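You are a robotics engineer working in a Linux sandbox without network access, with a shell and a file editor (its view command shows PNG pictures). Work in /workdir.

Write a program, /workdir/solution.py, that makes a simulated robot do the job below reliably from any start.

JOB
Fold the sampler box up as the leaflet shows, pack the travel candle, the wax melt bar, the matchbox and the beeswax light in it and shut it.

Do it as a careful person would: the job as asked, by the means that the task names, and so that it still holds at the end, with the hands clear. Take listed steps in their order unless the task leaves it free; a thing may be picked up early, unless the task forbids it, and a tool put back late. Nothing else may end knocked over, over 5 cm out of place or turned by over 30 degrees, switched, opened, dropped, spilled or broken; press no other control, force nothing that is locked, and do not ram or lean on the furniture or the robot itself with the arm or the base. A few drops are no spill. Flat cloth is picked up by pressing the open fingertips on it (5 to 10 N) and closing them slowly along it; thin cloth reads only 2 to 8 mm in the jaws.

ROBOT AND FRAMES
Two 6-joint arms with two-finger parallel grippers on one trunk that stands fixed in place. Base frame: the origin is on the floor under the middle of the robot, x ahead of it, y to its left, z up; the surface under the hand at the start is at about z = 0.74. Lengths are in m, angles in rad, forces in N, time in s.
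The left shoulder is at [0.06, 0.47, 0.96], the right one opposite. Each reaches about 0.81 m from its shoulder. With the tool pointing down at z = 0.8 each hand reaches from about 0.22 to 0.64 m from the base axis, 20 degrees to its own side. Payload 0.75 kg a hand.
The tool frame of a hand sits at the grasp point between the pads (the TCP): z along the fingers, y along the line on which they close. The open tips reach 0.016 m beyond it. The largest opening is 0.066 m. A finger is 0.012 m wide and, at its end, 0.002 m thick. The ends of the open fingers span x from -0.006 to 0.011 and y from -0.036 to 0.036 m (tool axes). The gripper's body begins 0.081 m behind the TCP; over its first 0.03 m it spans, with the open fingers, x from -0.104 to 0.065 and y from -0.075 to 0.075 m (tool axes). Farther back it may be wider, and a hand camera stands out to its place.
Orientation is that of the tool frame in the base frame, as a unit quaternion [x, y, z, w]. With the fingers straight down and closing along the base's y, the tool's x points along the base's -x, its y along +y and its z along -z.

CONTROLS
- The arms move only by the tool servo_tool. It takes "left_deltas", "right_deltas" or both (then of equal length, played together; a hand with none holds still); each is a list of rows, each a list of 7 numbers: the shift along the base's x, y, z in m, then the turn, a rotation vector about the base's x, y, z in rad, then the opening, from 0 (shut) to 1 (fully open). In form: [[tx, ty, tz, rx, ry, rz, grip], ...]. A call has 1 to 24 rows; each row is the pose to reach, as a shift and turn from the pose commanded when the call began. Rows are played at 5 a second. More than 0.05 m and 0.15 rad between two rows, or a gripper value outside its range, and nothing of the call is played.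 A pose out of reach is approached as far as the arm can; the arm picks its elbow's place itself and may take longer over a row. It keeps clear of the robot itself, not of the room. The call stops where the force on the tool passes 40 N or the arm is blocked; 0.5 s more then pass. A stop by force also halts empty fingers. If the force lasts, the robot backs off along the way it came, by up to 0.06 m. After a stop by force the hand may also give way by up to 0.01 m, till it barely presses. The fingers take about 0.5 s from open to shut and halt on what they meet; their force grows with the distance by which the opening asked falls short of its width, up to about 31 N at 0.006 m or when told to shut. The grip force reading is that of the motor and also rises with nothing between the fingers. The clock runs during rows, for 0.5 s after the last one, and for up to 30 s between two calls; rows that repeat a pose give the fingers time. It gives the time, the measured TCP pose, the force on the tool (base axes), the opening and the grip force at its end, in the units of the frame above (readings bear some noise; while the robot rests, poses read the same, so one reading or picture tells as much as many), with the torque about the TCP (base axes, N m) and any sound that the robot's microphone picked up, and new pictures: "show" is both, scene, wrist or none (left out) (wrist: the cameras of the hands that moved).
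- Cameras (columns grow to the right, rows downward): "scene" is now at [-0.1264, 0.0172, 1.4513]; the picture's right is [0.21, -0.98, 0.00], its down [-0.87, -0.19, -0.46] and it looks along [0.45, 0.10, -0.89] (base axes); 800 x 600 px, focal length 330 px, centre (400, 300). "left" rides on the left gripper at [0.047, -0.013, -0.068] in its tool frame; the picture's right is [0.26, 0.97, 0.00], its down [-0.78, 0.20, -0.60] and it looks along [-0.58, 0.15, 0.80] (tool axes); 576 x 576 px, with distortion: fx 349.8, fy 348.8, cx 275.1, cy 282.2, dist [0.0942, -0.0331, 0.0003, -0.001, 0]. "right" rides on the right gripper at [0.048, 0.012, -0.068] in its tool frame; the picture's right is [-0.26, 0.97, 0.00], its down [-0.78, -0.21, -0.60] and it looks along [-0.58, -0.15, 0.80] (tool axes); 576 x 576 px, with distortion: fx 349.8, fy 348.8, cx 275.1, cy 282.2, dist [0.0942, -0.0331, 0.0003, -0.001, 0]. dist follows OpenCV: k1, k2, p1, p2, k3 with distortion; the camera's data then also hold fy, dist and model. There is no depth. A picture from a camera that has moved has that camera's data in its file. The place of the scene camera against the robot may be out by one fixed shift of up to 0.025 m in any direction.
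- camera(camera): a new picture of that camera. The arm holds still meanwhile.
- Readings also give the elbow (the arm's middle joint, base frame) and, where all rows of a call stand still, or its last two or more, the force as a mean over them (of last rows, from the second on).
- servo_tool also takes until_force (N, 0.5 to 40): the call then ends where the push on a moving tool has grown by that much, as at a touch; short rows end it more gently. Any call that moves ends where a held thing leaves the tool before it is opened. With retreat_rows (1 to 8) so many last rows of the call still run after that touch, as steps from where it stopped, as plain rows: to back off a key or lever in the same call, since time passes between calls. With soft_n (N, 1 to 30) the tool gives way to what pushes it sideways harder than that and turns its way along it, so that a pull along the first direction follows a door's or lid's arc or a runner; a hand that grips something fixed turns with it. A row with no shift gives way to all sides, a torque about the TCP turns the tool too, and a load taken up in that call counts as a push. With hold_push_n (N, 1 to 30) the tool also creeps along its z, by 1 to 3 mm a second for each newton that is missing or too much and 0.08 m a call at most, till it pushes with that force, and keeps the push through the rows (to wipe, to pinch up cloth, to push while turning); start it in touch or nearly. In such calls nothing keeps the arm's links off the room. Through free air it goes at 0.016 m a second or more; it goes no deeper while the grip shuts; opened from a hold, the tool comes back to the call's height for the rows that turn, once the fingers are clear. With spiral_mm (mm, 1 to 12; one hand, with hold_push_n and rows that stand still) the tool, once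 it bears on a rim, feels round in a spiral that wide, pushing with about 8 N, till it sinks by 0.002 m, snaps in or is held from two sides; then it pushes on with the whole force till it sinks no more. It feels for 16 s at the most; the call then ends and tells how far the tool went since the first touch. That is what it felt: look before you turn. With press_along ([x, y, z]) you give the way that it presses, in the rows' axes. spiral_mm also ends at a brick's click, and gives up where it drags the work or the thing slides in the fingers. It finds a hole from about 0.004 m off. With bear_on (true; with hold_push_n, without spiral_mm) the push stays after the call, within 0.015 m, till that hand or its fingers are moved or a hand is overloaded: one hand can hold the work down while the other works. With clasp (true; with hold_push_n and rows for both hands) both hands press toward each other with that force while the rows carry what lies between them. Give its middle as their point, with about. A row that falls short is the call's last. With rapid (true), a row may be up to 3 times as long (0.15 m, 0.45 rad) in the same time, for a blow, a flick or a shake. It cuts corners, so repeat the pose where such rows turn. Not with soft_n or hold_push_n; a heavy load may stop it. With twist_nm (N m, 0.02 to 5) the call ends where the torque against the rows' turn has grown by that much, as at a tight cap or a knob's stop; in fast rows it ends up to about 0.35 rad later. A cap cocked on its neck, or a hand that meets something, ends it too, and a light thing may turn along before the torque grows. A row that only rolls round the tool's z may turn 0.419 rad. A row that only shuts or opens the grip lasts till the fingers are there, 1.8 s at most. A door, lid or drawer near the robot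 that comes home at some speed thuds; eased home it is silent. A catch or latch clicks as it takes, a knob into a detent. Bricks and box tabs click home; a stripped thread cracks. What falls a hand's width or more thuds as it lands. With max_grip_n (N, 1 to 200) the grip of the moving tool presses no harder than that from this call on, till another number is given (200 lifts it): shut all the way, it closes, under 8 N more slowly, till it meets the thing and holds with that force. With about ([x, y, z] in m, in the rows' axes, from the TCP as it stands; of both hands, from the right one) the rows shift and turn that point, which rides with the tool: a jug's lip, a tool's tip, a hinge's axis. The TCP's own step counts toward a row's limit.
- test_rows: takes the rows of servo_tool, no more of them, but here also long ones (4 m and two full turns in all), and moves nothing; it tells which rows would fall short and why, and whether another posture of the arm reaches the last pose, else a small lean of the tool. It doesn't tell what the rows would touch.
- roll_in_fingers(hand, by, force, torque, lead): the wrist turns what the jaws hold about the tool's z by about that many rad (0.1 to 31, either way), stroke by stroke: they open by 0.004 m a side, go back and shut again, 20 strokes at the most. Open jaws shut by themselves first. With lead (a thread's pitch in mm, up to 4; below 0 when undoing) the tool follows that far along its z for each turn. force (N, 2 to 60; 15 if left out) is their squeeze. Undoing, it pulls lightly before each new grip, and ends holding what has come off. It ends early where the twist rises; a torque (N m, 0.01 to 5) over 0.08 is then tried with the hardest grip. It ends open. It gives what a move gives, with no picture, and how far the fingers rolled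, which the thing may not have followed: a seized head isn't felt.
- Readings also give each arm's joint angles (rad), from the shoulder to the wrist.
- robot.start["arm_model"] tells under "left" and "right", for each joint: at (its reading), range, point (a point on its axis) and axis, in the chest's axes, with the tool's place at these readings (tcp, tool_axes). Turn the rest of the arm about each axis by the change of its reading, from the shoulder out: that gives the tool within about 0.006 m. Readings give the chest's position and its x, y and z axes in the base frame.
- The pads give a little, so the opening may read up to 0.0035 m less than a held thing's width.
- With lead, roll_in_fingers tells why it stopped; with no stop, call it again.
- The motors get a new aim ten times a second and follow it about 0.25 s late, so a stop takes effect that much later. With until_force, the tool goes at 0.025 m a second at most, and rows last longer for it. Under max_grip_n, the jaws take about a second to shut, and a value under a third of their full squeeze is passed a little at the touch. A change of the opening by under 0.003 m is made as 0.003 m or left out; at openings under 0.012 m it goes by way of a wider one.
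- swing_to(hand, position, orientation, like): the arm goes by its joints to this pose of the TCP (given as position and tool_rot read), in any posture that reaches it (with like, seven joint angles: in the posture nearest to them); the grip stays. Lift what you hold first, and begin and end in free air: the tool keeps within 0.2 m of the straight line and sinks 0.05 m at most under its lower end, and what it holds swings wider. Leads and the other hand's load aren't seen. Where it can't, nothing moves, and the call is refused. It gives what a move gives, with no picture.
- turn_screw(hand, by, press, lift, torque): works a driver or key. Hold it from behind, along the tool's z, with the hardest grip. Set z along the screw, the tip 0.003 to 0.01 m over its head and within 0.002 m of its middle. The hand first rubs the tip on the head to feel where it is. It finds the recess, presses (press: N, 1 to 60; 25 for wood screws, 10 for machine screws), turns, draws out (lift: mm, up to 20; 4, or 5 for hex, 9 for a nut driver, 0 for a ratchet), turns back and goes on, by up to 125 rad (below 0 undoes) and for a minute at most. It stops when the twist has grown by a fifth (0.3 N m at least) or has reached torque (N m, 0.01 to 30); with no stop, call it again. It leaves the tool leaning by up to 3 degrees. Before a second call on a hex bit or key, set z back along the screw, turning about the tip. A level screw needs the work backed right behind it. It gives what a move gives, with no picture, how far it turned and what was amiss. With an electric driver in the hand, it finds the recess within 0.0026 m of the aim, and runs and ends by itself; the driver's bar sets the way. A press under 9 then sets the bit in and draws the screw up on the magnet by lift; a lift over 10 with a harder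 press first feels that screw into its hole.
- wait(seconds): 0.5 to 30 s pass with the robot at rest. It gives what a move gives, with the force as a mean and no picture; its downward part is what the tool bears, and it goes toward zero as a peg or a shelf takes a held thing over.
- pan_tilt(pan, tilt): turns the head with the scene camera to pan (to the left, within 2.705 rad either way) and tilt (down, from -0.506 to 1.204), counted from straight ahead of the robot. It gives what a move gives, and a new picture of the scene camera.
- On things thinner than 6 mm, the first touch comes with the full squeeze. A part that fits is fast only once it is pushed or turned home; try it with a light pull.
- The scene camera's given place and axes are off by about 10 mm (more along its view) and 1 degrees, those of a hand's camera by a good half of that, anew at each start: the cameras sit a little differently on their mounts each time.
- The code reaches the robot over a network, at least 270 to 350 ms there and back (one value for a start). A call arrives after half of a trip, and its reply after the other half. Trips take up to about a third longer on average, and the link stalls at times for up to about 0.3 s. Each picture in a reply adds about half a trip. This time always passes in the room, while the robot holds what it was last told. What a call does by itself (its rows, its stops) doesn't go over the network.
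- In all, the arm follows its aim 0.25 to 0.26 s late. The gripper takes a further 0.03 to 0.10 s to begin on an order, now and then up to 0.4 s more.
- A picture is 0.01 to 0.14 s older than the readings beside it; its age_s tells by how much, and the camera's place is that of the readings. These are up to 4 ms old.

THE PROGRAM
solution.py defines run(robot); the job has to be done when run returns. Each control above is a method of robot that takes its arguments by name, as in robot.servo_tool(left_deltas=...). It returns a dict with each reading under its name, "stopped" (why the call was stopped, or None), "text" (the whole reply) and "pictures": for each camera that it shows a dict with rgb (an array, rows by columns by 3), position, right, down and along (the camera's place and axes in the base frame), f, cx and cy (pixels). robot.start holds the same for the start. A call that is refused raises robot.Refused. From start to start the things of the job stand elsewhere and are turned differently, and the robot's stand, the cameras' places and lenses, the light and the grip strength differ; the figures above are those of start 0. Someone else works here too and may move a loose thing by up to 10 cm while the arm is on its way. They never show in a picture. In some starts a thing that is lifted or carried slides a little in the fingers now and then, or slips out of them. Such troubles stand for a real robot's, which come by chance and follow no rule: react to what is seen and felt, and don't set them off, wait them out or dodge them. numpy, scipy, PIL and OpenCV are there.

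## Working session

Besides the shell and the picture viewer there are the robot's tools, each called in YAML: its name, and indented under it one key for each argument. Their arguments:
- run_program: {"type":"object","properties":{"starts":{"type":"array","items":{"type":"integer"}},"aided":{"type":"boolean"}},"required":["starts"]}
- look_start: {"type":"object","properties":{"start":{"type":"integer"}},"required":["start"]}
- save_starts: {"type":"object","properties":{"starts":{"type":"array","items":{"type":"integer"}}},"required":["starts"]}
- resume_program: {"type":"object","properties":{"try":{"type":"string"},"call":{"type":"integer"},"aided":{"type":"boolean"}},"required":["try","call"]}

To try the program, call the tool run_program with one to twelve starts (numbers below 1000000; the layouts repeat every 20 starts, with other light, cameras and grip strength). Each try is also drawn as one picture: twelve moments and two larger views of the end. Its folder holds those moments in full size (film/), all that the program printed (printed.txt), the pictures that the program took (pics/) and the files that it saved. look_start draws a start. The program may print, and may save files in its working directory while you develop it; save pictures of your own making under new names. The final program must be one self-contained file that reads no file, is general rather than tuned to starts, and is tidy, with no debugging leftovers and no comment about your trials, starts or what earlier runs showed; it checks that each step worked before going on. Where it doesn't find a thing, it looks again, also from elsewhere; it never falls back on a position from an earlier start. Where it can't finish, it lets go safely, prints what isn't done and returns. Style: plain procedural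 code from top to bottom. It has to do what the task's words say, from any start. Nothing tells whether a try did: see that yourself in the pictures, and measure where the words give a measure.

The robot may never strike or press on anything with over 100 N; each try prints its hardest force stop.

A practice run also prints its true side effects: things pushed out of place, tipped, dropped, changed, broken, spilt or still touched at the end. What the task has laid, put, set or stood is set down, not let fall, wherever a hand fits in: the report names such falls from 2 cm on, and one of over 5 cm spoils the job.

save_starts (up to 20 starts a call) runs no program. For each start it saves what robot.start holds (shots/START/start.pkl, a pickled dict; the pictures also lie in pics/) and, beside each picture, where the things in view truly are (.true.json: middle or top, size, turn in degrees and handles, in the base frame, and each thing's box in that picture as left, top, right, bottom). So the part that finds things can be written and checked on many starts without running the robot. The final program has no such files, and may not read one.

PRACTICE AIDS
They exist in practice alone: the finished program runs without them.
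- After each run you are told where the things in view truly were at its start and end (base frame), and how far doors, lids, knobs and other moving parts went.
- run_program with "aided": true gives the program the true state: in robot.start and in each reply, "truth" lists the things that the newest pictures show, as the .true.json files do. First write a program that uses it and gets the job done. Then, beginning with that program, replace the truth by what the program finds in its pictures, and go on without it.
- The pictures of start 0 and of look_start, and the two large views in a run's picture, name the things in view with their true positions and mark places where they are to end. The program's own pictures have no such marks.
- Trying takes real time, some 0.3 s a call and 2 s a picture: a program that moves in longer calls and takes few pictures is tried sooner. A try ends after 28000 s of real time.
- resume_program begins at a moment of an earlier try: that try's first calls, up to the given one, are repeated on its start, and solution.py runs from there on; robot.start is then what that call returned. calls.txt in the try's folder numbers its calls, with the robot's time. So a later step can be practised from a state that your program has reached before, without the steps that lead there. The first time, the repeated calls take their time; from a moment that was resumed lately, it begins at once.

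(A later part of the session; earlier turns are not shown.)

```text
truly, at the end (base frame, m): sampler box middle [0.359, -0.113, 0.741], turned -2.0 degrees; travel candle middle [0.309, -0.097, 0.753], turned -159.0 degrees; sampler box inside top [0.359, -0.112, 0.743], turned -2.0 degrees; wax melt bar middle [0.383, -0.104, 0.752], turned 1.0 degrees; matchbox middle [0.323, -0.053, 0.751], turned -2.0 degrees; beeswax light middle [0.391, -0.057, 0.752], turned 27.0 degrees; sampler box wall top middle [0.356, -0.192, 0.79], turned to 94.9 degrees (shut 90.0, open 0.0); sampler box front wall middle [0.356, -0.195, 0.766], turned to 89.4 degrees (shut 90.0, open 0.0); sampler box inner wall middle [0.356, -0.188, 0.766], turned to 84.2 degrees (shut 90.0, open 0.0); fan vane middle [0.412, 0.705, 0.764], turned 0.0 degrees; sampler box lid flap middle [0.367, 0.084, 0.917], turned to 64.6 degrees (shut 90.0, open 0.0); fan vane middle [0.412, 0.76, 0.764], turned 0.0 degrees; sampler box left side middle [0.273, -0.11, 0.766], turned to 89.8 degrees (shut 90.0, open 0.0); sampler box right side middle [0.446, -0.117, 0.766], turned to 89.8 degrees (shut 90.0, open 0.0); sampler box lid middle [0.366, 0.048, 0.838], turned to 9.9 degrees (shut 90.0, open 0.0); fan vane middle [0.577, 0.705, 0.764], turned 0.0 degrees
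truly, parts that move: sampler box left front ear turns from 90 (shut) to 0 (open) degrees: -0 at the start, -24.6 to 143 on the way, 89.6 at the end; sampler box inner wall turns from 90 (shut) to 0 (open) degrees: 0 at the start, -1.3 to 106.6 on the way, 84.2 at the end; sampler box lid turns from 90 (shut) to 0 (open) degrees: 0 at the start, -35.6 to 34.1 on the way, 9.9 at the end; sampler box left lid wing turns from 90 (shut) to 0 (open) degrees: 0 at the start, 0 to 155.4 on the way, 91.6 at the end; sampler box wall top turns from 90 (shut) to 0 (open) degrees: -0 at the start, -0.3 to 98.4 on the way, 94.9 at the end; sampler box back wall turns from 90 (shut) to 0 (open) degrees: -0 at the start, -1.4 to 90.6 on the way, 62.2 at the end; sampler box left back ear turns from 90 (shut) to 0 (open) degrees: 0 at the start, -24.6 to 139.9 on the way, 87.8 at the end; sampler box front wall turns from 90 (shut) to 0 (open) degrees: -0 at the start, -1.2 to 91 on the way, 89.4 at the end
shut lid: the move was stopped: stopped in row 2 (right hand): the force on the tool passed its limit at 44 N (the readings are from after the stop); the commanded pose is now the measured one
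shut lid: the box is not seen
shut lid: the box is not seen
shut lid: the move was stopped: stopped in row 2 (right hand): the force on the tool passed its limit at 43 N (the readings are from after the stop); the commanded pose is now the measured one
shut lid: the move was stopped: stopped in row 2 (right hand): the force on the tool passed its limit at 42 N (the readings are from after the stop); the commanded pose is now the measured one
shut lid: the move was stopped: stopped in row 2 (right hand): the force on the tool passed its limit at 40 N (the readings are from after the stop); the commanded pose is now the measured one
shut lid: the box has moved
Not done: shutting the lid

start 82: the program ran to its end; ended at 2139 s after 883 calls; force stops 5, the hardest at 46 N; side effects: none; picture: runs/130_start82/film.png
truly, at the start (base frame, m): sampler box middle [0.409, 0.002, 0.741], turned -174.0 degrees; travel candle middle [0.472, -0.392, 0.75], turned -117.0 degrees; sampler box inside top [0.409, 0.0, 0.743], turned -174.0 degrees; wax melt bar middle [0.298, -0.356, 0.749], turned -61.0 degrees; matchbox middle [0.671, -0.171, 0.748], turned 128.0 degrees; beeswax light middle [0.515, 0.232, 0.749], turned 166.0 degrees; sampler box right front ear middle [0.288, 0.098, 0.741], turned to -0.0 degrees (shut 90.0, open 0.0); sampler box front wall middle [0.398, 0.108, 0.741], turned to -0.0 degrees (shut 90.0, open 0.0); sampler box wall top middle [0.396, 0.135, 0.741], turned to -0.0 degrees (shut 90.0, open 0.0); sampler box inner wall middle [0.393, 0.163, 0.741], turned to 0.0 degrees (shut 90.0, open 0.0); sampler box right side middle [0.299, -0.009, 0.741], turned to 0.0 degrees (shut 90.0, open 0.0); sampler box lid flap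 middle [0.44, -0.3, 0.741], turned to 0.0 degrees (shut 90.0, open 0.0); sampler box left front ear middle [0.509, 0.12, 0.741], turned to -0.0 degrees (shut 90.0, open 0.0); sampler box lid middle [0.43, -0.204, 0.741], turned to 0.0 degrees (shut 90.0, open 0.0); sampler box left side middle [0.52, 0.013, 0.741], turned to 0.0 degrees (shut 90.0, open 0.0); sampler box right back ear middle [0.31, -0.114, 0.741], turned to 0.0 degrees (shut 90.0, open 0.0)
truly, at the end (base frame, m): sampler box middle [0.385, 0.077, 0.741], turned -169.0 degrees; travel candle middle [0.34, 0.019, 0.753], turned -124.0 degrees; sampler box inside top [0.385, 0.075, 0.743], turned -169.0 degrees; wax melt bar middle [0.411, 0.025, 0.752], turned 14.0 degrees; matchbox middle [0.34, 0.084, 0.751], turned -168.0 degrees; beeswax light middle [0.417, 0.07, 0.752], turned -145.0 degrees; sampler box lid flap middle [0.432, -0.174, 0.862], turned to 65.2 degrees (shut 90.0, open 0.0); sampler box wall top middle [0.37, 0.154, 0.79], turned to 94.1 degrees (shut 90.0, open 0.0); fan vane middle [0.412, 0.705, 0.764], turned 0.0 degrees; sampler box front wall middle [0.37, 0.157, 0.766], turned to 89.4 degrees (shut 90.0, open 0.0); sampler box right lid wing middle [0.338, -0.117, 0.826], turned to 89.0 degrees (shut 90.0, open 0.0); sampler box inner wall middle [0.371, 0.15, 0.766], turned to 85.0 degrees (shut 90.0, open 0.0); sampler box lid middle [0.42, -0.107, 0.808], turned to -13.8 degrees (shut 90.0, open 0.0); fan vane middle [0.412, 0.76, 0.764], turned 0.0 degrees; sampler box left lid wing middle [0.499, -0.086, 0.826], turned to 90.4 degrees (shut 90.0, open 0.0); fan vane middle [0.577, 0.705, 0.764], turned 0.0 degrees
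truly, parts that move: sampler box right front ear turns from 90 (shut) to 0 (open) degrees: -0 at the start, -26 to 146.7 on the way, 89.6 at the end; sampler box front wall turns from 90 (shut) to 0 (open) degrees: -0 at the start, -1.6 to 90.8 on the way, 89.4 at the end; sampler box wall top turns from 90 (shut) to 0 (open) degrees: -0 at the start, -0.4 to 98.6 on the way, 94.1 at the end; sampler box inner wall turns from 90 (shut) to 0 (open) degrees: 0 at the start, -1.6 to 108.8 on the way, 85 at the end; sampler box right side turns from 90 (shut) to 0 (open) degrees: 0 at the start, 0 to 145.7 on the way, 89.5 at the end; sampler box lid flap turns from 90 (shut) to 0 (open) degrees: 0 at the start, 0 to 113.5 on the way, 65.2 at the end; sampler box left front ear turns from 90 (shut) to 0 (open) degrees: -0 at the start, -31.2 to 151.2 on the way, 89.6 at the end; sampler box lid turns from 90 (shut) to 0 (open) degrees: 0 at the start, -33.9 to 23 on the way, -13.8 at the end
shut lid: the box has moved
shut lid: the move was stopped: stopped in row 2 (left hand): the force on the tool passed its limit at 46 N (the readings are from after the stop); the commanded pose is now the measured one
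shut lid: the move was stopped: stopped in row 2 (left hand): the force on the tool passed its limit at 40 N (the readings are from after the stop); the commanded pose is now the measured one
shut lid: the box has moved
shut lid: the move was stopped: stopped in row 2 (left hand): the force on the tool passed its limit at 43 N (the readings are from after the stop); the commanded pose is now the measured one
shut lid: the move was stopped: stopped in row 2 (left hand): the force on the tool passed its limit at 44 N (the readings are from after the stop); the commanded pose is now the measured one
shut lid: the move was stopped: stopped in row 2 (left hand): the force on the tool passed its limit at 40 N (the readings are from after the stop); the commanded pose is now the measured one
Not done: shutting the lid

start 83: the program ran to its end; ended at 2095 s after 884 calls; force stops 7, the hardest at 46 N; side effects: none; picture: runs/130_start83/film.png
truly, at the start (base frame, m): sampler box middle [0.391, 0.005, 0.741], turned -174.0 degrees; travel candle middle [0.377, -0.36, 0.75], turned 49.0 degrees; sampler box inside top [0.391, 0.003, 0.743], turned -174.0 degrees; wax melt bar middle [0.557, -0.521, 0.749], turned 51.0 degrees; matchbox middle [0.284, -0.37, 0.748], turned 64.0 degrees; beeswax light middle [0.433, 0.264, 0.749], turned -49.0 degrees; sampler box right side middle [0.28, -0.007, 0.741], turned to 0.0 degrees (shut 90.0, open 0.0); sampler box front wall middle [0.379, 0.111, 0.741], turned to -0.0 degrees (shut 90.0, open 0.0); sampler box back wall middle [0.402, -0.101, 0.741], turned to -0.0 degrees (shut 90.0, open 0.0); sampler box right front ear middle [0.269, 0.1, 0.741], turned to -0.0 degrees (shut 90.0, open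 0.0); sampler box wall top middle [0.376, 0.138, 0.741], turned to -0.0 degrees (shut 90.0, open 0.0); sampler box right back ear middle [0.292, -0.112, 0.741], turned to 0.0 degrees (shut 90.0, open 0.0); sampler box left side middle [0.501, 0.017, 0.741], turned to 0.0 degrees (shut 90.0, open 0.0); sampler box inner wall middle [0.373, 0.166, 0.741], turned to 0.0 degrees (shut 90.0, open 0.0); sampler box left front ear middle [0.489, 0.124, 0.741], turned to -0.0 degrees (shut 90.0, open 0.0); sampler box left back ear middle [0.512, -0.088, 0.741], turned to 0.0 degrees (shut 90.0, open 0.0)
truly, at the end (base frame, m): sampler box middle [0.387, 0.091, 0.741], turned -173.0 degrees; travel candle middle [0.338, 0.034, 0.753], turned 35.0 degrees; sampler box inside top [0.387, 0.089, 0.743], turned -173.0 degrees; wax melt bar middle [0.411, 0.036, 0.752], turned 10.0 degrees; matchbox middle [0.342, 0.092, 0.751], turned 8.0 degrees; beeswax light middle [0.416, 0.08, 0.752], turned -27.0 degrees; fan vane middle [0.362, 0.605, 0.764], turned 0.0 degrees; fan vane middle [0.362, 0.66, 0.764], turned 0.0 degrees; sampler box lid flap middle [0.42, -0.166, 0.857], turned to 63.6 degrees (shut 90.0, open 0.0); fan vane middle [0.527, 0.605, 0.764], turned 0.0 degrees; sampler box wall top middle [0.377, 0.169, 0.79], turned to 93.7 degrees (shut 90.0, open 0.0); sampler box front wall middle [0.376, 0.172, 0.766], turned to 89.4 degrees (shut 90.0, open 0.0); fan vane middle [0.362, 0.715, 0.764], turned 0.0 degrees; sampler box right front ear middle [0.32, 0.161, 0.766], turned to 89.6 degrees (shut 90.0, open 0.0); sampler box inner wall middle [0.377, 0.165, 0.766], turned to 85.4 degrees (shut 90.0, open 0.0); fan vane middle [0.527, 0.66, 0.764], turned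 0.0 degrees
truly, parts that move: sampler box right side turns from 90 (shut) to 0 (open) degrees: 0 at the start, 0 to 146.1 on the way, 89.6 at the end; sampler box front wall turns from 90 (shut) to 0 (open) degrees: -0 at the start, -2.6 to 91 on the way, 89.4 at the end; sampler box back wall turns from 90 (shut) to 0 (open) degrees: -0 at the start, -1.4 to 90.6 on the way, 69.8 at the end; sampler box right front ear turns from 90 (shut) to 0 (open) degrees: -0 at the start, -27.1 to 145.3 on the way, 89.6 at the end; sampler box wall top turns from 90 (shut) to 0 (open) degrees: -0 at the start, -0.3 to 98.5 on the way, 93.7 at the end; sampler box right back ear turns from 90 (shut) to 0 (open) degrees: 0 at the start, -27.1 to 141.2 on the way, 88.5 at the end; sampler box left side turns from 90 (shut) to 0 (open) degrees: 0 at the start, 0 to 146.3 on the way, 89.6 at the end; sampler box inner wall turns from 90 (shut) to 0 (open) degrees: 0 at the start, -0.8 to 108.9 on the way, 85.4 at the end
raise sides: the move was stopped: stopped in row 6 (left hand): the force on the tool passed its limit at 40 N (the readings are from after the stop); the commanded pose is now the measured one
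shut lid: the box has moved
shut lid: the move was stopped: stopped in row 2 (left hand): the force on the tool passed its limit at 46 N (the readings are from after the stop); the commanded pose is now the measured one
shut lid: the move was stopped: stopped in row 2 (left hand): the force on the tool passed its limit at 43 N (the readings are from after the stop); the commanded pose is now the measured one
shut lid: the move was stopped: stopped in row 2 (left hand): the force on the tool passed its limit at 40 N (the readings are from after the stop); the commanded pose is now the measured one
shut lid: the move was stopped: stopped in row 2 (left hand): the force on the tool passed its limit at 40 N (the readings are from after the stop); the commanded pose is now the measured one
shut lid: the move was stopped: stopped in row 2 (left hand): the force on the tool passed its limit at 42 N (the readings are from after the stop); the commanded pose is now the measured one
shut lid: the move was stopped: stopped in row 2 (left hand): the force on the tool passed its limit at 42 N (the readings are from after the stop); the commanded pose is now the measured one
Not done: shutting the lid

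start 84: the program ran to its end; ended at 2125 s after 868 calls; force stops 4, the hardest at 49 N; side effects: none; picture: runs/130_start84/film.png
truly, at the start (base frame, m): sampler box middle [0.453, 0.16, 0.741], turned 168.0 degrees; travel candle middle [0.602, -0.297, 0.75], turned 148.0 degrees; sampler box inside top [0.452, 0.158, 0.743], turned 168.0 degrees; wax melt bar middle [0.513, -0.352, 0.749], turned -99.0 degrees; matchbox middle [0.359, -0.276, 0.748], turned -160.0 degrees; beeswax light middle [0.444, 0.404, 0.749], turned -39.0 degrees; sampler box right side middle [0.344, 0.182, 0.741], turned to 0.0 degrees (shut 90.0, open 0.0); sampler box lid flap middle [0.392, -0.138, 0.741], turned to 0.0 degrees (shut 90.0, open 0.0); sampler box right back ear middle [0.323, 0.079, 0.741], turned to 0.0 degrees (shut 90.0, open 0.0); sampler box right front ear middle [0.366, 0.287, 0.741], turned to -0.0 degrees (shut 90.0, open 0.0); sampler box back wall middle [0.431, 0.056, 0.741], turned to -0.0 degrees (shut 90.0, open 0.0); sampler box front wall middle [0.474, 0.264, 0.741], turned to -0.0 degrees (shut 90.0, open 0.0); sampler box lid middle [0.411, -0.043, 0.741], turned to 0.0 degrees (shut 90.0, open 0.0); sampler box wall top middle [0.48, 0.291, 0.741], turned to -0.0 degrees (shut 90.0, open 0.0); sampler box right lid wing middle [0.312, -0.026, 0.741], turned to 0.0 degrees (shut 90.0, open 0.0); sampler box left lid wing middle [0.509, -0.067, 0.741], turned to 0.0 degrees (shut 90.0, open 0.0)
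truly, at the end (base frame, m): sampler box middle [0.359, 0.115, 0.741], turned -176.0 degrees; travel candle middle [0.311, 0.061, 0.753], turned 137.0 degrees; sampler box inside top [0.359, 0.113, 0.743], turned -176.0 degrees; wax melt bar middle [0.386, 0.061, 0.752], turned -172.0 degrees; matchbox middle [0.322, 0.133, 0.751], turned -180.0 degrees; beeswax light middle [0.394, 0.106, 0.752], turned -37.0 degrees; sampler box wall top middle [0.353, 0.193, 0.79], turned to 94.9 degrees (shut 90.0, open 0.0); sampler box front wall middle [0.353, 0.197, 0.766], turned to 89.4 degrees (shut 90.0, open 0.0); sampler box inner wall middle [0.353, 0.189, 0.766], turned to 84.3 degrees (shut 90.0, open 0.0); sampler box lid flap middle [0.376, -0.108, 0.899], turned to 62.6 degrees (shut 90.0, open 0.0); sampler box right side middle [0.273, 0.108, 0.766], turned to 89.8 degrees (shut 90.0, open 0.0); sampler box left side middle [0.445, 0.122, 0.766], turned to 89.8 degrees (shut 90.0, open 0.0); fan vane middle [0.462, 0.755, 0.764], turned 0.0 degrees; sampler box right lid wing middle [0.291, -0.054, 0.843], turned to 93.7 degrees (shut 90.0, open 0.0); sampler box lid middle [0.372, -0.058, 0.827], turned to 0.7 degrees (shut 90.0, open 0.0)
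truly, parts that move: sampler box right side turns from 90 (shut) to 0 (open) degrees: 0 at the start, 0 to 145.8 on the way, 89.8 at the end; sampler box lid flap turns from 90 (shut) to 0 (open) degrees: 0 at the start, 0 to 109.1 on the way, 62.6 at the end; sampler box right back ear turns from 90 (shut) to 0 (open) degrees: 0 at the start, -26.4 to 142.1 on the way, 88.1 at the end; sampler box right front ear turns from 90 (shut) to 0 (open) degrees: -0 at the start, -26.4 to 143.7 on the way, 89.6 at the end; sampler box back wall turns from 90 (shut) to 0 (open) degrees: -0 at the start, -1.5 to 90.7 on the way, 66.6 at the end; sampler box front wall turns from 90 (shut) to 0 (open) degrees: -0 at the start, -1.1 to 90.9 on the way, 89.4 at the end; sampler box lid turns from 90 (shut) to 0 (open) degrees: 0 at the start, -34.1 to 21 on the way, 0.7 at the end; sampler box wall top turns from 90 (shut) to 0 (open) degrees: -0 at the start, -0.3 to 98.4 on the way, 94.9 at the end
shut lid: the move was stopped: stopped in row 2 (left hand): the force on the tool passed its limit at 49 N (the readings are from after the stop); the commanded pose is now the measured one
shut lid: the box has moved
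shut lid: the box has moved
shut lid: the move was stopped: stopped in row 2 (left hand): the force on the tool passed its limit at 40 N (the readings are from after the stop); the commanded pose is now the measured one
shut lid: the move was stopped: stopped in row 4 (left hand): the force on the tool passed its limit at 42 N (the readings are from after the stop); the commanded pose is now the measured one
shut lid: the move was stopped: stopped in row 2 (left hand): the force on the tool passed its limit at 40 N (the readings are from after the stop); the commanded pose is now the measured one
shut lid: the box has moved
Not done: shutting the lid

start 85: the program ran to its end; ended at 2324 s after 927 calls; force stops 5, the hardest at 44 N; side effects: none; picture: runs/130_start85/film.png
truly, at the start (base frame, m): sampler box middle [0.451, 0.027, 0.741], turned 169.0 degrees; travel candle middle [0.674, -0.387, 0.75], turned -49.0 degrees; sampler box inside top [0.45, 0.026, 0.743], turned 169.0 degrees; wax melt bar middle [0.441, -0.414, 0.749], turned -129.0 degrees; matchbox middle [0.572, -0.305, 0.748], turned 107.0 degrees; beeswax light middle [0.36, 0.266, 0.749], turned -7.0 degrees; sampler box right side middle [0.341, 0.048, 0.741], turned to 0.0 degrees (shut 90.0, open 0.0); sampler box right front ear middle [0.361, 0.154, 0.741], turned to -0.0 degrees (shut 90.0, open 0.0); sampler box right back ear middle [0.322, -0.056, 0.741], turned to 0.0 degrees (shut 90.0, open 0.0); sampler box front wall middle [0.47, 0.132, 0.741], turned to -0.0 degrees (shut 90.0, open 0.0); sampler box back wall middle [0.431, -0.077, 0.741], turned to -0.0 degrees (shut 90.0, open 0.0); sampler box wall top middle [0.476, 0.159, 0.741],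 turned to -0.0 degrees (shut 90.0, open 0.0); sampler box inner wall middle [0.481, 0.186, 0.741], turned to 0.0 degrees (shut 90.0, open 0.0); sampler box lid flap middle [0.394, -0.271, 0.741], turned to 0.0 degrees (shut 90.0, open 0.0); sampler box left side middle [0.56, 0.007, 0.741], turned to 0.0 degrees (shut 90.0, open 0.0); sampler box right lid wing middle [0.312, -0.161, 0.741], turned to 0.0 degrees (shut 90.0, open 0.0)
truly, at the end (base frame, m): sampler box middle [0.367, 0.127, 0.741], turned -172.0 degrees; travel candle middle [0.31, 0.126, 0.753], turned -57.0 degrees; sampler box inside top [0.367, 0.125, 0.743], turned -172.0 degrees; wax melt bar middle [0.376, 0.132, 0.752], turned -178.0 degrees; matchbox middle [0.316, 0.174, 0.751], turned 7.0 degrees; beeswax light middle [0.385, 0.177, 0.752], turned 36.0 degrees; fan vane middle [0.412, 0.605, 0.764], turned 0.0 degrees; sampler box wall top middle [0.355, 0.205, 0.79], turned to 94.4 degrees (shut 90.0, open 0.0); sampler box front wall middle [0.355, 0.208, 0.766], turned to 89.4 degrees (shut 90.0, open 0.0); fan vane middle [0.412, 0.66, 0.764], turned 0.0 degrees; sampler box inner wall middle [0.356, 0.201, 0.766], turned to 84.7 degrees (shut 90.0, open 0.0); sampler box lid flap middle [0.401, -0.112, 0.88], turned to 64.5 degrees (shut 90.0, open 0.0); fan vane middle [0.412, 0.715, 0.764], turned 0.0 degrees; fan vane middle [0.577, 0.605, 0.764], turned 0.0 degrees; sampler box left side middle [0.452, 0.14, 0.766], turned to 89.8 degrees (shut 90.0, open 0.0); sampler box right side middle [0.281, 0.115, 0.766], turned to 89.8 degrees (shut 90.0, open 0.0)
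truly, parts that move: sampler box right side turns from 90 (shut) to 0 (open) degrees: 0 at the start, 0 to 146.2 on the way, 89.8 at the end; sampler box right front ear turns from 90 (shut) to 0 (open) degrees: -0 at the start, -27.6 to 140.8 on the way, 89.6 at the end; sampler box right back ear turns from 90 (shut) to 0 (open) degrees: 0 at the start, -27.6 to 139.3 on the way, 88 at the end; sampler box front wall turns from 90 (shut) to 0 (open) degrees: -0 at the start, -1.6 to 91.1 on the way, 89.4 at the end; sampler box back wall turns from 90 (shut) to 0 (open) degrees: -0 at the start, -1.8 to 90.6 on the way, 66 at the end; sampler box wall top turns from 90 (shut) to 0 (open) degrees: -0 at the start, -0.3 to 98.3 on the way, 94.4 at the end; sampler box inner wall turns from 90 (shut) to 0 (open) degrees: 0 at the start, -0.2 to 106.7 on the way, 84.7 at the end; sampler box lid flap turns from 90 (shut) to 0 (open) degrees: 0 at the start, 0 to 112.5 on the way, 64.5 at the end
raise sides: the move was stopped: stopped in row 9 (left hand): the force on the tool passed its limit at 40 N (the readings are from after the stop); the commanded pose is now the measured one
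shut lid: the box is not seen
shut lid: the move was stopped: stopped in row 4 (left hand): the force on the tool passed its limit at 40 N (the readings are from after the stop); the commanded pose is now the measured one
shut lid: the move was stopped: stopped in row 2 (left hand): the force on the tool passed its limit at 40 N (the readings are from after the stop); the commanded pose is now the measured one
shut lid: the move was stopped: stopped in row 2 (left hand): the force on the tool passed its limit at 44 N (the readings are from after the stop); the commanded pose is now the measured one
shut lid: the move was stopped: stopped in row 2 (left hand): the force on the tool passed its limit at 40 N (the readings are from after the stop); the commanded pose is now the measured one
shut lid: the box is not seen
shut lid: the box is not seen
Not done: shutting the lid

start 86: the program ran to its end; ended at 2087 s after 864 calls; force stops 5, the hardest at 44 N; side effects: none; picture: runs/130_start86/film.png
truly, at the start (base frame, m): sampler box middle [0.463, 0.017, 0.741], turned 162.0 degrees; travel candle middle [0.496, -0.408, 0.75], turned 86.0 degrees; sampler box inside top [0.463, 0.016, 0.743], turned 162.0 degrees; wax melt bar middle [0.342, -0.475, 0.749], turned -9.0 degrees; matchbox middle [0.558, -0.287, 0.748], turned -82.0 degrees; beeswax light middle [0.452, 0.345, 0.749], turned 66.0 degrees; sampler box right side middle [0.357, 0.051, 0.741], turned to 0.0 degrees (shut 90.0, open 0.0); sampler box right back ear middle [0.326, -0.05, 0.741], turned to 0.0 degrees (shut 90.0, open 0.0); sampler box right front ear middle [0.39, 0.153, 0.741], turned to -0.0 degrees (shut 90.0, open 0.0); sampler box back wall middle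 [0.431, -0.084, 0.741], turned to -0.0 degrees (shut 90.0, open 0.0); sampler box front wall middle [0.495, 0.119, 0.741], turned to -0.0 degrees (shut 90.0, open 0.0); sampler box wall top middle [0.504, 0.145, 0.741], turned to -0.0 degrees (shut 90.0, open 0.0); sampler box right lid wing middle [0.304, -0.153, 0.741], turned to 0.0 degrees (shut 90.0, open 0.0); sampler box lid flap middle [0.371, -0.272, 0.741], turned to 0.0 degrees (shut 90.0, open 0.0); sampler box inner wall middle [0.512, 0.171, 0.741], turned to 0.0 degrees (shut 90.0, open 0.0); sampler box lid middle [0.401, -0.18, 0.741], turned to 0.0 degrees (shut 90.0, open 0.0)
truly, at the end (base frame, m): sampler box middle [0.364, 0.108, 0.741], turned -173.0 degrees; travel candle middle [0.306, 0.112, 0.753], turned 75.0 degrees; sampler box inside top [0.365, 0.107, 0.743], turned -173.0 degrees; wax melt bar middle [0.385, 0.122, 0.752], turned 3.0 degrees; matchbox middle [0.32, 0.158, 0.751], turned -174.0 degrees; beeswax light middle [0.392, 0.164, 0.752], turned 97.0 degrees; sampler box wall top middle [0.355, 0.186, 0.79], turned to 94.4 degrees (shut 90.0, open 0.0); fan vane middle [0.462, 0.655, 0.764], turned 0.0 degrees; sampler box front wall middle [0.355, 0.19, 0.766], turned to 89.4 degrees (shut 90.0, open 0.0); sampler box inner wall middle [0.356, 0.183, 0.766], turned to 84.8 degrees (shut 90.0, open 0.0); fan vane middle [0.462, 0.71, 0.764], turned 0.0 degrees; sampler box lid flap middle [0.384, -0.061, 0.93], turned to 63.7 degrees (shut 90.0, open 0.0); sampler box left side middle [0.45, 0.118, 0.766], turned to 89.7 degrees (shut 90.0, open 0.0); sampler box right side middle [0.278, 0.099, 0.766], turned to 89.7 degrees (shut 90.0, open 0.0); fan vane middle [0.462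, 0.765, 0.764], turned 0.0 degrees; sampler box right lid wing middle [0.298, -0.034, 0.857], turned to 88.1 degrees (shut 90.0, open 0.0)
truly, parts that move: sampler box right side turns from 90 (shut) to 0 (open) degrees: 0 at the start, 0 to 146.1 on the way, 89.7 at the end; sampler box right back ear turns from 90 (shut) to 0 (open) degrees: 0 at the start, -27.1 to 139.3 on the way, 87.5 at the end; sampler box right front ear turns from 90 (shut) to 0 (open) degrees: -0 at the start, -27.1 to 143.6 on the way, 89.6 at the end; sampler box back wall turns from 90 (shut) to 0 (open) degrees: -0 at the start, -1.4 to 90.6 on the way, 59.1 at the end; sampler box front wall turns from 90 (shut) to 0 (open) degrees: -0 at the start, -0.9 to 90.9 on the way, 89.4 at the end; sampler box wall top turns from 90 (shut) to 0 (open) degrees: -0 at the start, -0.3 to 98.2 on the way, 94.4 at the end; sampler box right lid wing turns from 90 (shut) to 0 (open) degrees: 0 at the start, 0 to 153.1 on the way, 88.1 at the end; sampler box lid flap turns from 90 (shut) to 0 (open) degrees: 0 at the start, 0 to 111.3 on the way, 63.7 at the end
pack: the move was stopped: stopped in row 6 (left hand): the held thing left the tool; the commanded pose is now the measured one
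shut lid: the move was stopped: stopped in row 2 (left hand): the force on the tool passed its limit at 44 N (the readings are from after the stop); the commanded pose is now the measured one
shut lid: the move was stopped: stopped in row 2 (left hand): the force on the tool passed its limit at 40 N (the readings are from after the stop); the commanded pose is now the measured one
shut lid: the move was stopped: stopped in row 2 (left hand): the force on the tool passed its limit at 40 N (the readings are from after the stop); the commanded pose is now the measured one
shut lid: the move was stopped: stopped in row 1 (left hand): the force on the tool passed its limit at 40 N (the readings are from after the stop); the commanded pose is now the measured one
shut lid: the move was stopped: stopped in row 2 (left hand): the force on the tool passed its limit at 40 N (the readings are from after the stop); the commanded pose is now the measured one
shut lid: the box has moved
shut lid: the box is not seen
Not done: shutting the lid

start 87: the program ran to its end; ended at 2344 s after 922 calls; force stops 2, the hardest at 45 N; side effects: none; picture: runs/130_start87/film.png
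truly, at the start (base frame, m): sampler box middle [0.454, 0.077, 0.741], turned 157.0 degrees; travel candle middle [0.511, -0.29, 0.75], turned 103.0 degrees; sampler box inside top [0.454, 0.075, 0.743], turned 157.0 degrees; wax melt bar middle [0.45, -0.385, 0.749], turned 3.0 degrees; matchbox middle [0.655, -0.183, 0.748], turned 8.0 degrees; beeswax light middle [0.423, 0.427, 0.749], turned 41.0 degrees; sampler box lid flap middle [0.333, -0.202, 0.741], turned to 0.0 degrees (shut 90.0, open 0.0); sampler box lid middle [0.372, -0.113, 0.741], turned to -0.0 degrees (shut 90.0, open 0.0); sampler box left lid wing middle [0.463, -0.156, 0.741], turned to 0.0 degrees (shut 90.0, open 0.0); sampler box right lid wing middle [0.278, -0.076, 0.741], turned to 0.0 degrees (shut 90.0, open 0.0); sampler box right side middle [0.352, 0.121, 0.741], turned to 0.0 degrees (shut 90.0, open 0.0); sampler box back wall middle [0.412, -0.02, 0.741], turned to -0.0 degrees (shut 90.0, open 0.0); sampler box right back ear middle [0.31, 0.024, 0.741], turned to 0.0 degrees (shut 90.0, open 0.0); sampler box left back ear middle [0.514, -0.064, 0.741], turned to 0.0 degrees (shut 90.0, open 0.0); sampler box right front ear middle [0.395, 0.22, 0.741], turned to -0.0 degrees (shut 90.0, open 0.0); sampler box front wall middle [0.497, 0.175, 0.741], turned to -0.0 degrees (shut 90.0, open 0.0)
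truly, at the end (base frame, m): sampler box middle [0.383, 0.067, 0.741], turned -168.0 degrees; travel candle middle [0.33, 0.037, 0.753], turned 89.0 degrees; sampler box inside top [0.383, 0.065, 0.743], turned -168.0 degrees; wax melt bar middle [0.404, 0.049, 0.752], turned -1.0 degrees; matchbox middle [0.34, 0.111, 0.752], turned 12.0 degrees; beeswax light middle [0.415, 0.101, 0.752], turned 36.0 degrees; sampler box lid flap middle [0.437, -0.186, 0.857], turned to 63.8 degrees (shut 90.0, open 0.0); sampler box right lid wing middle [0.341, -0.13, 0.824], turned to 89.8 degrees (shut 90.0, open 0.0); sampler box wall top middle [0.366, 0.143, 0.79], turned to 95.0 degrees (shut 90.0, open 0.0); sampler box front wall middle [0.366, 0.147, 0.766], turned to 89.4 degrees (shut 90.0, open 0.0); fan vane middle [0.462, 0.705, 0.764], turned 0.0 degrees; sampler box inner wall middle [0.367, 0.14, 0.766], turned to 84.2 degrees (shut 90.0, open 0.0); sampler box right front ear middle [0.31, 0.131, 0.766], turned to 89.6 degrees (shut 90.0, open 0.0); sampler box lid middle [0.422, -0.118, 0.805], turned to -15.5 degrees (shut 90.0, open 0.0); fan vane middle [0.462, 0.76, 0.764], turned 0.0 degrees; sampler box left lid wing middle [0.5, -0.096, 0.824], turned to 92.4 degrees (shut 90.0, open 0.0)
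truly, parts that move: sampler box lid flap turns from 90 (shut) to 0 (open) degrees: 0 at the start, 0 to 111.3 on the way, 63.8 at the end; sampler box lid turns from 90 (shut) to 0 (open) degrees: -0 at the start, -34.8 to 23.8 on the way, -15.5 at the end; sampler box left lid wing turns from 90 (shut) to 0 (open) degrees: 0 at the start, 0 to 161 on the way, 92.4 at the end; sampler box right lid wing turns from 90 (shut) to 0 (open) degrees: 0 at the start, 0 to 156.4 on the way, 89.8 at the end; sampler box right side turns from 90 (shut) to 0 (open) degrees: 0 at the start, -0.1 to 145.9 on the way, 89.2 at the end; sampler box back wall turns from 90 (shut) to 0 (open) degrees: -0 at the start, -1.4 to 90.6 on the way, 70.1 at the end; sampler box right back ear turns from 90 (shut) to 0 (open) degrees: 0 at the start, -26.5 to 140 on the way, 88.4 at the end; sampler box left back ear turns from 90 (shut) to 0 (open) degrees: 0 at the start, -32 to 149.8 on the way, 88.3 at the end
shut lid: the box is not seen
shut lid: the box is not seen
shut lid: the box is not seen
shut lid: the box is not seen
shut lid: the move was stopped: stopped in row 2 (left hand): the force on the tool passed its limit at 45 N (the readings are from after the stop); the commanded pose is now the measured one
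shut lid: the box is not seen
shut lid: the move was stopped: stopped in row 2 (left hand): the force on the tool passed its limit at 45 N (the readings are from after the stop); the commanded pose is now the measured one
Not done: shutting the lid

start 88: the program ran to its end; ended at 2199 s after 887 calls; force stops 2, the hardest at 45 N; side effects: none; picture: runs/130_start88/film.png
truly, at the start (base frame, m): sampler box middle [0.469, 0.042, 0.741], turned 155.0 degrees; travel candle middle [0.352, -0.399, 0.75], turned -108.0 degrees; sampler box inside top [0.468, 0.041, 0.743], turned 155.0 degrees; wax melt bar middle [0.468, -0.423, 0.749], turned 0.0 degrees; matchbox middle [0.589, -0.466, 0.748], turned -17.0 degrees; beeswax light middle [0.457, 0.294, 0.749], turned 61.0 degrees; sampler box right side middle [0.368, 0.089, 0.741], turned to 0.0 degrees (shut 90.0, open 0.0); sampler box right back ear middle [0.324, -0.007, 0.741], turned to 0.0 degrees (shut 90.0, open 0.0); sampler box left lid wing middle [0.473, -0.191, 0.741], turned to 0.0 degrees (shut 90.0, open 0.0); sampler box lid flap middle [0.342, -0.234, 0.741], turned to 0.0 degrees (shut 90.0, open 0.0); sampler box right front ear middle [0.413, 0.186, 0.741], turned to -0.0 degrees (shut 90.0, open 0.0); sampler box lid middle [0.382, -0.146, 0.741], turned to 0.0 degrees (shut 90.0, open 0.0); sampler box back wall middle [0.425, -0.054, 0.741], turned to -0.0 degrees (shut 90.0, open 0.0); sampler box front wall middle [0.514, 0.139, 0.741], turned to -0.0 degrees (shut 90.0, open 0.0); sampler box wall top middle [0.525, 0.164, 0.741], turned to -0.0 degrees (shut 90.0, open 0.0); sampler box right lid wing middle [0.289, -0.107, 0.741], turned to 0.0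 degrees (shut 90.0, open 0.0)
truly, at the end (base frame, m): sampler box middle [0.386, 0.078, 0.741], turned -169.0 degrees; travel candle middle [0.344, 0.018, 0.753], turned -114.0 degrees; sampler box inside top [0.387, 0.077, 0.743], turned -169.0 degrees; wax melt bar middle [0.422, 0.027, 0.752], turned 14.0 degrees; matchbox middle [0.35, 0.082, 0.751], turned 10.0 degrees; beeswax light middle [0.427, 0.072, 0.752], turned 97.0 degrees; fan vane middle [0.462, 0.555, 0.764], turned 0.0 degrees; fan vane middle [0.462, 0.61, 0.764], turned 0.0 degrees; sampler box lid flap middle [0.433, -0.163, 0.874], turned to 65.1 degrees (shut 90.0, open 0.0); fan vane middle [0.462, 0.665, 0.764], turned 0.0 degrees; sampler box wall top middle [0.371, 0.155, 0.79], turned to 94.1 degrees (shut 90.0, open 0.0); sampler box front wall middle [0.371, 0.159, 0.766], turned to 89.4 degrees (shut 90.0, open 0.0); sampler box right lid wing middle [0.34, -0.111, 0.832], turned to 91.1 degrees (shut 90.0, open 0.0); sampler box inner wall middle [0.372, 0.152, 0.766], turned to 85.1 degrees (shut 90.0, open 0.0); fan vane middle [0.627, 0.555, 0.764], turned 0.0 degrees; sampler box lid middle [0.422, -0.102, 0.814], turned to -9.2 degrees (shut 90.0, open 0.0)
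truly, parts that move: sampler box right side turns from 90 (shut) to 0 (open) degrees: 0 at the start, 0 to 148.3 on the way, 89.4 at the end; sampler box right back ear turns from 90 (shut) to 0 (open) degrees: 0 at the start, -33.8 to 139.6 on the way, 88.2 at the end; sampler box left lid wing turns from 90 (shut) to 0 (open) degrees: 0 at the start, 0 to 155.5 on the way, 89.1 at the end; sampler box lid flap turns from 90 (shut) to 0 (open) degrees: 0 at the start, 0 to 113.4 on the way, 65.1 at the end; sampler box right front ear turns from 90 (shut) to 0 (open) degrees: -0 at the start, -33.8 to 142.1 on the way, 89.6 at the end; sampler box lid turns from 90 (shut) to 0 (open) degrees: 0 at the start, -34.7 to 30.1 on the way, -9.2 at the end; sampler box back wall turns from 90 (shut) to 0 (open) degrees: -0 at the start, -1.4 to 90.6 on the way, 67.4 at the end; sampler box front wall turns from 90 (shut) to 0 (open) degrees: -0 at the start, -1.2 to 90.8 on the way, 89.4 at the end
shut lid: the box is not seen
shut lid: the box has moved
shut lid: the box has moved
shut lid: the box has moved
shut lid: the box has moved
shut lid: the move was stopped: stopped in row 2 (left hand): the force on the tool passed its limit at 45 N (the readings are from after the stop); the commanded pose is now the measured one
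shut lid: the move was stopped: stopped in row 3 (left hand): the force on the tool passed its limit at 45 N (the readings are from after the stop); the commanded pose is now the measured one
Not done: shutting the lid

start 89: the program ran to its end; ended at 2537 s after 954 calls; force stops 0; side effects: none; picture: runs/130_start89/film.png
truly, at the start (base frame, m): sampler box middle [0.46, 0.078, 0.741], turned 166.0 degrees; travel candle middle [0.66, -0.229, 0.75], turned -116.0 degrees; sampler box inside top [0.459, 0.076, 0.743], turned 166.0 degrees; wax melt bar middle [0.37, -0.476, 0.749], turned -136.0 degrees; matchbox middle [0.466, -0.339, 0.748], turned -11.0 degrees; beeswax light middle [0.693, 0.322, 0.749], turned -48.0 degrees; sampler box lid flap middle [0.384, -0.216, 0.741], turned to 0.0 degrees (shut 90.0, open 0.0); sampler box lid middle [0.408, -0.123, 0.741], turned to 0.0 degrees (shut 90.0, open 0.0); sampler box right lid wing middle [0.31, -0.101, 0.741], turned to 0.0 degrees (shut 90.0, open 0.0); sampler box left lid wing middle [0.505, -0.151, 0.741], turned to 0.0 degrees (shut 90.0, open 0.0); sampler box right side middle [0.352, 0.105, 0.741], turned to 0.0 degrees (shut 90.0, open 0.0); sampler box right back ear middle [0.326, 0.003, 0.741], turned to 0.0 degrees (shut 90.0, open 0.0); sampler box back wall middle [0.433, -0.025, 0.741], turned to -0.0 degrees (shut 90.0, open 0.0); sampler box right front ear middle [0.379, 0.209, 0.741], turned to -0.0 degrees (shut 90.0, open 0.0); sampler box left back ear middle [0.541, -0.052, 0.741], turned to 0.0 degrees (shut 90.0, open 0.0); sampler box front wall middle [0.486, 0.181, 0.741], turned to -0.0 degrees (shut 90.0, open 0.0)
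truly, at the end (base frame, m): sampler box middle [0.366, 0.112, 0.741], turned -172.0 degrees; travel candle middle [0.328, 0.067, 0.753], turned -127.0 degrees; sampler box inside top [0.366, 0.11, 0.743], turned -172.0 degrees; wax melt bar middle [0.402, 0.088, 0.752], turned -173.0 degrees; matchbox middle [0.332, 0.138, 0.751], turned 6.0 degrees; beeswax light middle [0.404, 0.131, 0.752], turned -22.0 degrees; sampler box wall top middle [0.355, 0.19, 0.79], turned to 94.9 degrees (shut 90.0, open 0.0); sampler box front wall middle [0.354, 0.193, 0.766], turned to 89.4 degrees (shut 90.0, open 0.0); fan vane middle [0.462, 0.655, 0.764], turned 0.0 degrees; sampler box inner wall middle [0.355, 0.186, 0.766], turned to 84.3 degrees (shut 90.0, open 0.0); sampler box right front ear middle [0.298, 0.181, 0.766], turned to 89.6 degrees (shut 90.0, open 0.0); sampler box lid flap middle [0.399, -0.109, 0.897], turned to 67.3 degrees (shut 90.0, open 0.0); fan vane middle [0.462, 0.71, 0.764], turned 0.0 degrees; sampler box left side middle [0.452, 0.125, 0.766], turned to 89.8 degrees (shut 90.0, open 0.0); sampler box right lid wing middle [0.309, -0.062, 0.842], turned to 89.1 degrees (shut 90.0, open 0.0); sampler box right side middle [0.281, 0.099, 0.766], turned to 89.8 degrees (shut 90.0, open 0.0)
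truly, parts that move: sampler box lid flap turns from 90 (shut) to 0 (open) degrees: 0 at the start, 0 to 116.6 on the way, 67.3 at the end; sampler box lid turns from 90 (shut) to 0 (open) degrees: 0 at the start, -32.2 to 26 on the way, 4.3 at the end; sampler box right lid wing turns from 90 (shut) to 0 (open) degrees: 0 at the start, 0 to 152 on the way, 89.1 at the end; sampler box left lid wing turns from 90 (shut) to 0 (open) degrees: 0 at the start, 0 to 162.6 on the way, 93.7 at the end; sampler box right side turns from 90 (shut) to 0 (open) degrees: 0 at the start, 0 to 146.7 on the way, 89.8 at the end; sampler box right back ear turns from 90 (shut) to 0 (open) degrees: 0 at the start, -27.9 to 139.7 on the way, 87.9 at the end; sampler box back wall turns from 90 (shut) to 0 (open) degrees: -0 at the start, -1.4 to 90.6 on the way, 64.4 at the end; sampler box right front ear turns from 90 (shut) to 0 (open) degrees: -0 at the start, -27.9 to 148.2 on the way, 89.6 at the end
lock front: the front wall has sprung open
shut lid: the box is not seen
shut lid: the box is not seen
shut lid: the box is not seen
shut lid: the box is not seen
shut lid: the box has moved
shut lid: the box is not seen
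shut lid: the box is not seen
Not done: shutting the lid

start 90: the program ran to its end; ended at 2250 s after 887 calls; force stops 4, the hardest at 47 N; side effects: none; picture: runs/130_start90/film.png
truly, at the start (base frame, m): sampler box middle [0.458, 0.15, 0.741], turned 171.0 degrees; travel candle middle [0.429, -0.304, 0.75], turned -96.0 degrees; sampler box inside top [0.458, 0.148, 0.743], turned 171.0 degrees; wax melt bar middle [0.31, -0.316, 0.749], turned 105.0 degrees; matchbox middle [0.523, -0.308, 0.748], turned -11.0 degrees; beeswax light middle [0.629, 0.314, 0.749], turned 119.0 degrees; sampler box lid flap middle [0.41, -0.15, 0.741], turned to 0.0 degrees (shut 90.0, open 0.0); sampler box right back ear middle [0.332, 0.063, 0.741], turned to 0.0 degrees (shut 90.0, open 0.0); sampler box right lid wing middle [0.325, -0.042, 0.741], turned to 0.0 degrees (shut 90.0, open 0.0); sampler box right side middle [0.348, 0.168, 0.741], turned to 0.0 degrees (shut 90.0, open 0.0); sampler box lid middle [0.425, -0.055, 0.741], turned to 0.0 degrees (shut 90.0, open 0.0); sampler box back wall middle [0.441, 0.045, 0.741], turned to -0.0 degrees (shut 90.0, open 0.0); sampler box right front ear middle [0.365, 0.274, 0.741], turned to -0.0 degrees (shut 90.0, open 0.0); sampler box left lid wing middle [0.525, -0.074, 0.741], turned to 0.0 degrees (shut 90.0, open 0.0); sampler box front wall middle [0.475, 0.255, 0.741], turned to -0.0 degrees (shut 90.0, open 0.0); sampler box left back ear middle [0.551, 0.028, 0.741], turned to 0.0 degrees (shut 90.0, open 0.0)
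truly, at the end (base frame, m): sampler box middle [0.389, 0.09, 0.742], turned -171.0 degrees; travel candle middle [0.339, 0.031, 0.753], turned -119.0 degrees; sampler box inside top [0.389, 0.088, 0.743], turned -171.0 degrees; wax melt bar middle [0.42, 0.048, 0.752], turned 7.0 degrees; matchbox middle [0.351, 0.107, 0.752], turned 8.0 degrees; beeswax light middle [0.417, 0.096, 0.752], turned 155.0 degrees; sampler box lid flap middle [0.427, -0.162, 0.864], turned to 62.8 degrees (shut 90.0, open 0.0); sampler box wall top middle [0.377, 0.167, 0.79], turned to 95.0 degrees (shut 90.0, open 0.0); fan vane middle [0.412, 0.705, 0.764], turned 0.0 degrees; sampler box front wall middle [0.377, 0.17, 0.766], turned to 89.4 degrees (shut 90.0, open 0.0); sampler box inner wall middle [0.378, 0.163, 0.766], turned to 84.2 degrees (shut 90.0, open 0.0); sampler box right lid wing middle [0.334, -0.102, 0.827], turned to 89.7 degrees (shut 90.0, open 0.0); fan vane middle [0.412, 0.76, 0.764], turned 0.0 degrees; sampler box lid middle [0.416, -0.095, 0.809], turned to -13.2 degrees (shut 90.0, open 0.0); fan vane middle [0.577, 0.705, 0.764], turned 0.0 degrees; sampler box right side middle [0.303, 0.077, 0.766], turned to 90.1 degrees (shut 90.0, open 0.0)
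truly, parts that move: sampler box lid flap turns from 90 (shut) to 0 (open) degrees: 0 at the start, 0 to 109.7 on the way, 62.8 at the end; sampler box right back ear turns from 90 (shut) to 0 (open) degrees: 0 at the start, -25.6 to 141.7 on the way, 88.1 at the end; sampler box right lid wing turns from 90 (shut) to 0 (open) degrees: 0 at the start, 0 to 152.4 on the way, 89.7 at the end; sampler box right side turns from 90 (shut) to 0 (open) degrees: 0 at the start, 0 to 145.6 on the way, 90.1 at the end; sampler box lid turns from 90 (shut) to 0 (open) degrees: 0 at the start, -28.2 to 16.9 on the way, -13.2 at the end; sampler box back wall turns from 90 (shut) to 0 (open) degrees: -0 at the start, -1.6 to 90.6 on the way, 68.6 at the end; sampler box right front ear turns from 90 (shut) to 0 (open) degrees: -0 at the start, -25.7 to 141.3 on the way, 89.6 at the end; sampler box left lid wing turns from 90 (shut) to 0 (open) degrees: 0 at the start, 0 to 154.3 on the way, 88.8 at the end
shut lid: the box has moved
shut lid: the move was stopped: stopped in row 2 (left hand): the force on the tool passed its limit at 40 N (the readings are from after the stop); the commanded pose is now the measured one
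shut lid: the box has moved
shut lid: the box has moved
shut lid: the move was stopped: stopped in row 2 (left hand): the force on the tool passed its limit at 40 N (the readings are from after the stop); the commanded pose is now the measured one
shut lid: the move was stopped: stopped in row 2 (left hand): the force on the tool passed its limit at 47 N (the readings are from after the stop); the commanded pose is now the measured one
shut lid: the move was stopped: stopped in row 2 (left hand): the force on the tool passed its limit at 41 N (the readings are from after the stop); the commanded pose is now the measured one
Not done: shutting the lid
```

```bash
cd /workdir/dev; cp main_v12.py ../solution.py; cp main_v12.py main.py; cmp ../solution.py ../runs/129_start75/solution.py && echo "solution.py = program of batch 129"
for r in 73 82 90; do echo $r: $(ls ../runs/130_start$r/pics/*.png | xargs -n1 basename | awk -F_ '$1>560' | head -24 | tr '\n' ' '); done
```

```text
solution.py = program of batch 129
73: 563_right.png 570_right.png 573_left.png 576_left.png 578_left.png 584_left.png 591_left.png 593_left.png 603_left.png 606_right.png 609_left.png 617_right.png 633_right.png 636_left.png 662_left.png 666_scene.png 668_scene.png 670_left.png 671_left.png 680_left.png 683_right.png 686_left.png 710_scene.png 712_scene.png
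82: 566_right.png 569_left.png 577_left.png 580_right.png 582_right.png 588_right.png 594_right.png 597_left.png 600_left.png 602_left.png 607_left.png 614_left.png 616_left.png 628_left.png 631_right.png 634_left.png 641_right.png 655_right.png 658_left.png 682_left.png 686_scene.png 688_scene.png 690_left.png 698_left.png
90: 561_right.png 567_right.png 572_right.png 575_left.png 578_right.png 580_right.png 588_right.png 594_right.png 597_left.png 600_left.png 602_left.png 607_left.png 612_left.png 614_left.png 625_left.png 628_right.png 631_left.png 638_right.png 653_right.png 656_left.png 680_left.png 682_left.png 684_left.png 688_scene.png
```

```bash
cd /workdir && cmp solution.py runs/129_start75/solution.py && echo "identical to batch 129 version" && python3 -m py_compile solution.py && echo compiles && wc -l solution.py && grep -nE "open\(|pickle|truth|imwrite|\.save\(" solution.py | head
```

```text
identical to batch 129 version
compiles
1949 solution.py
```

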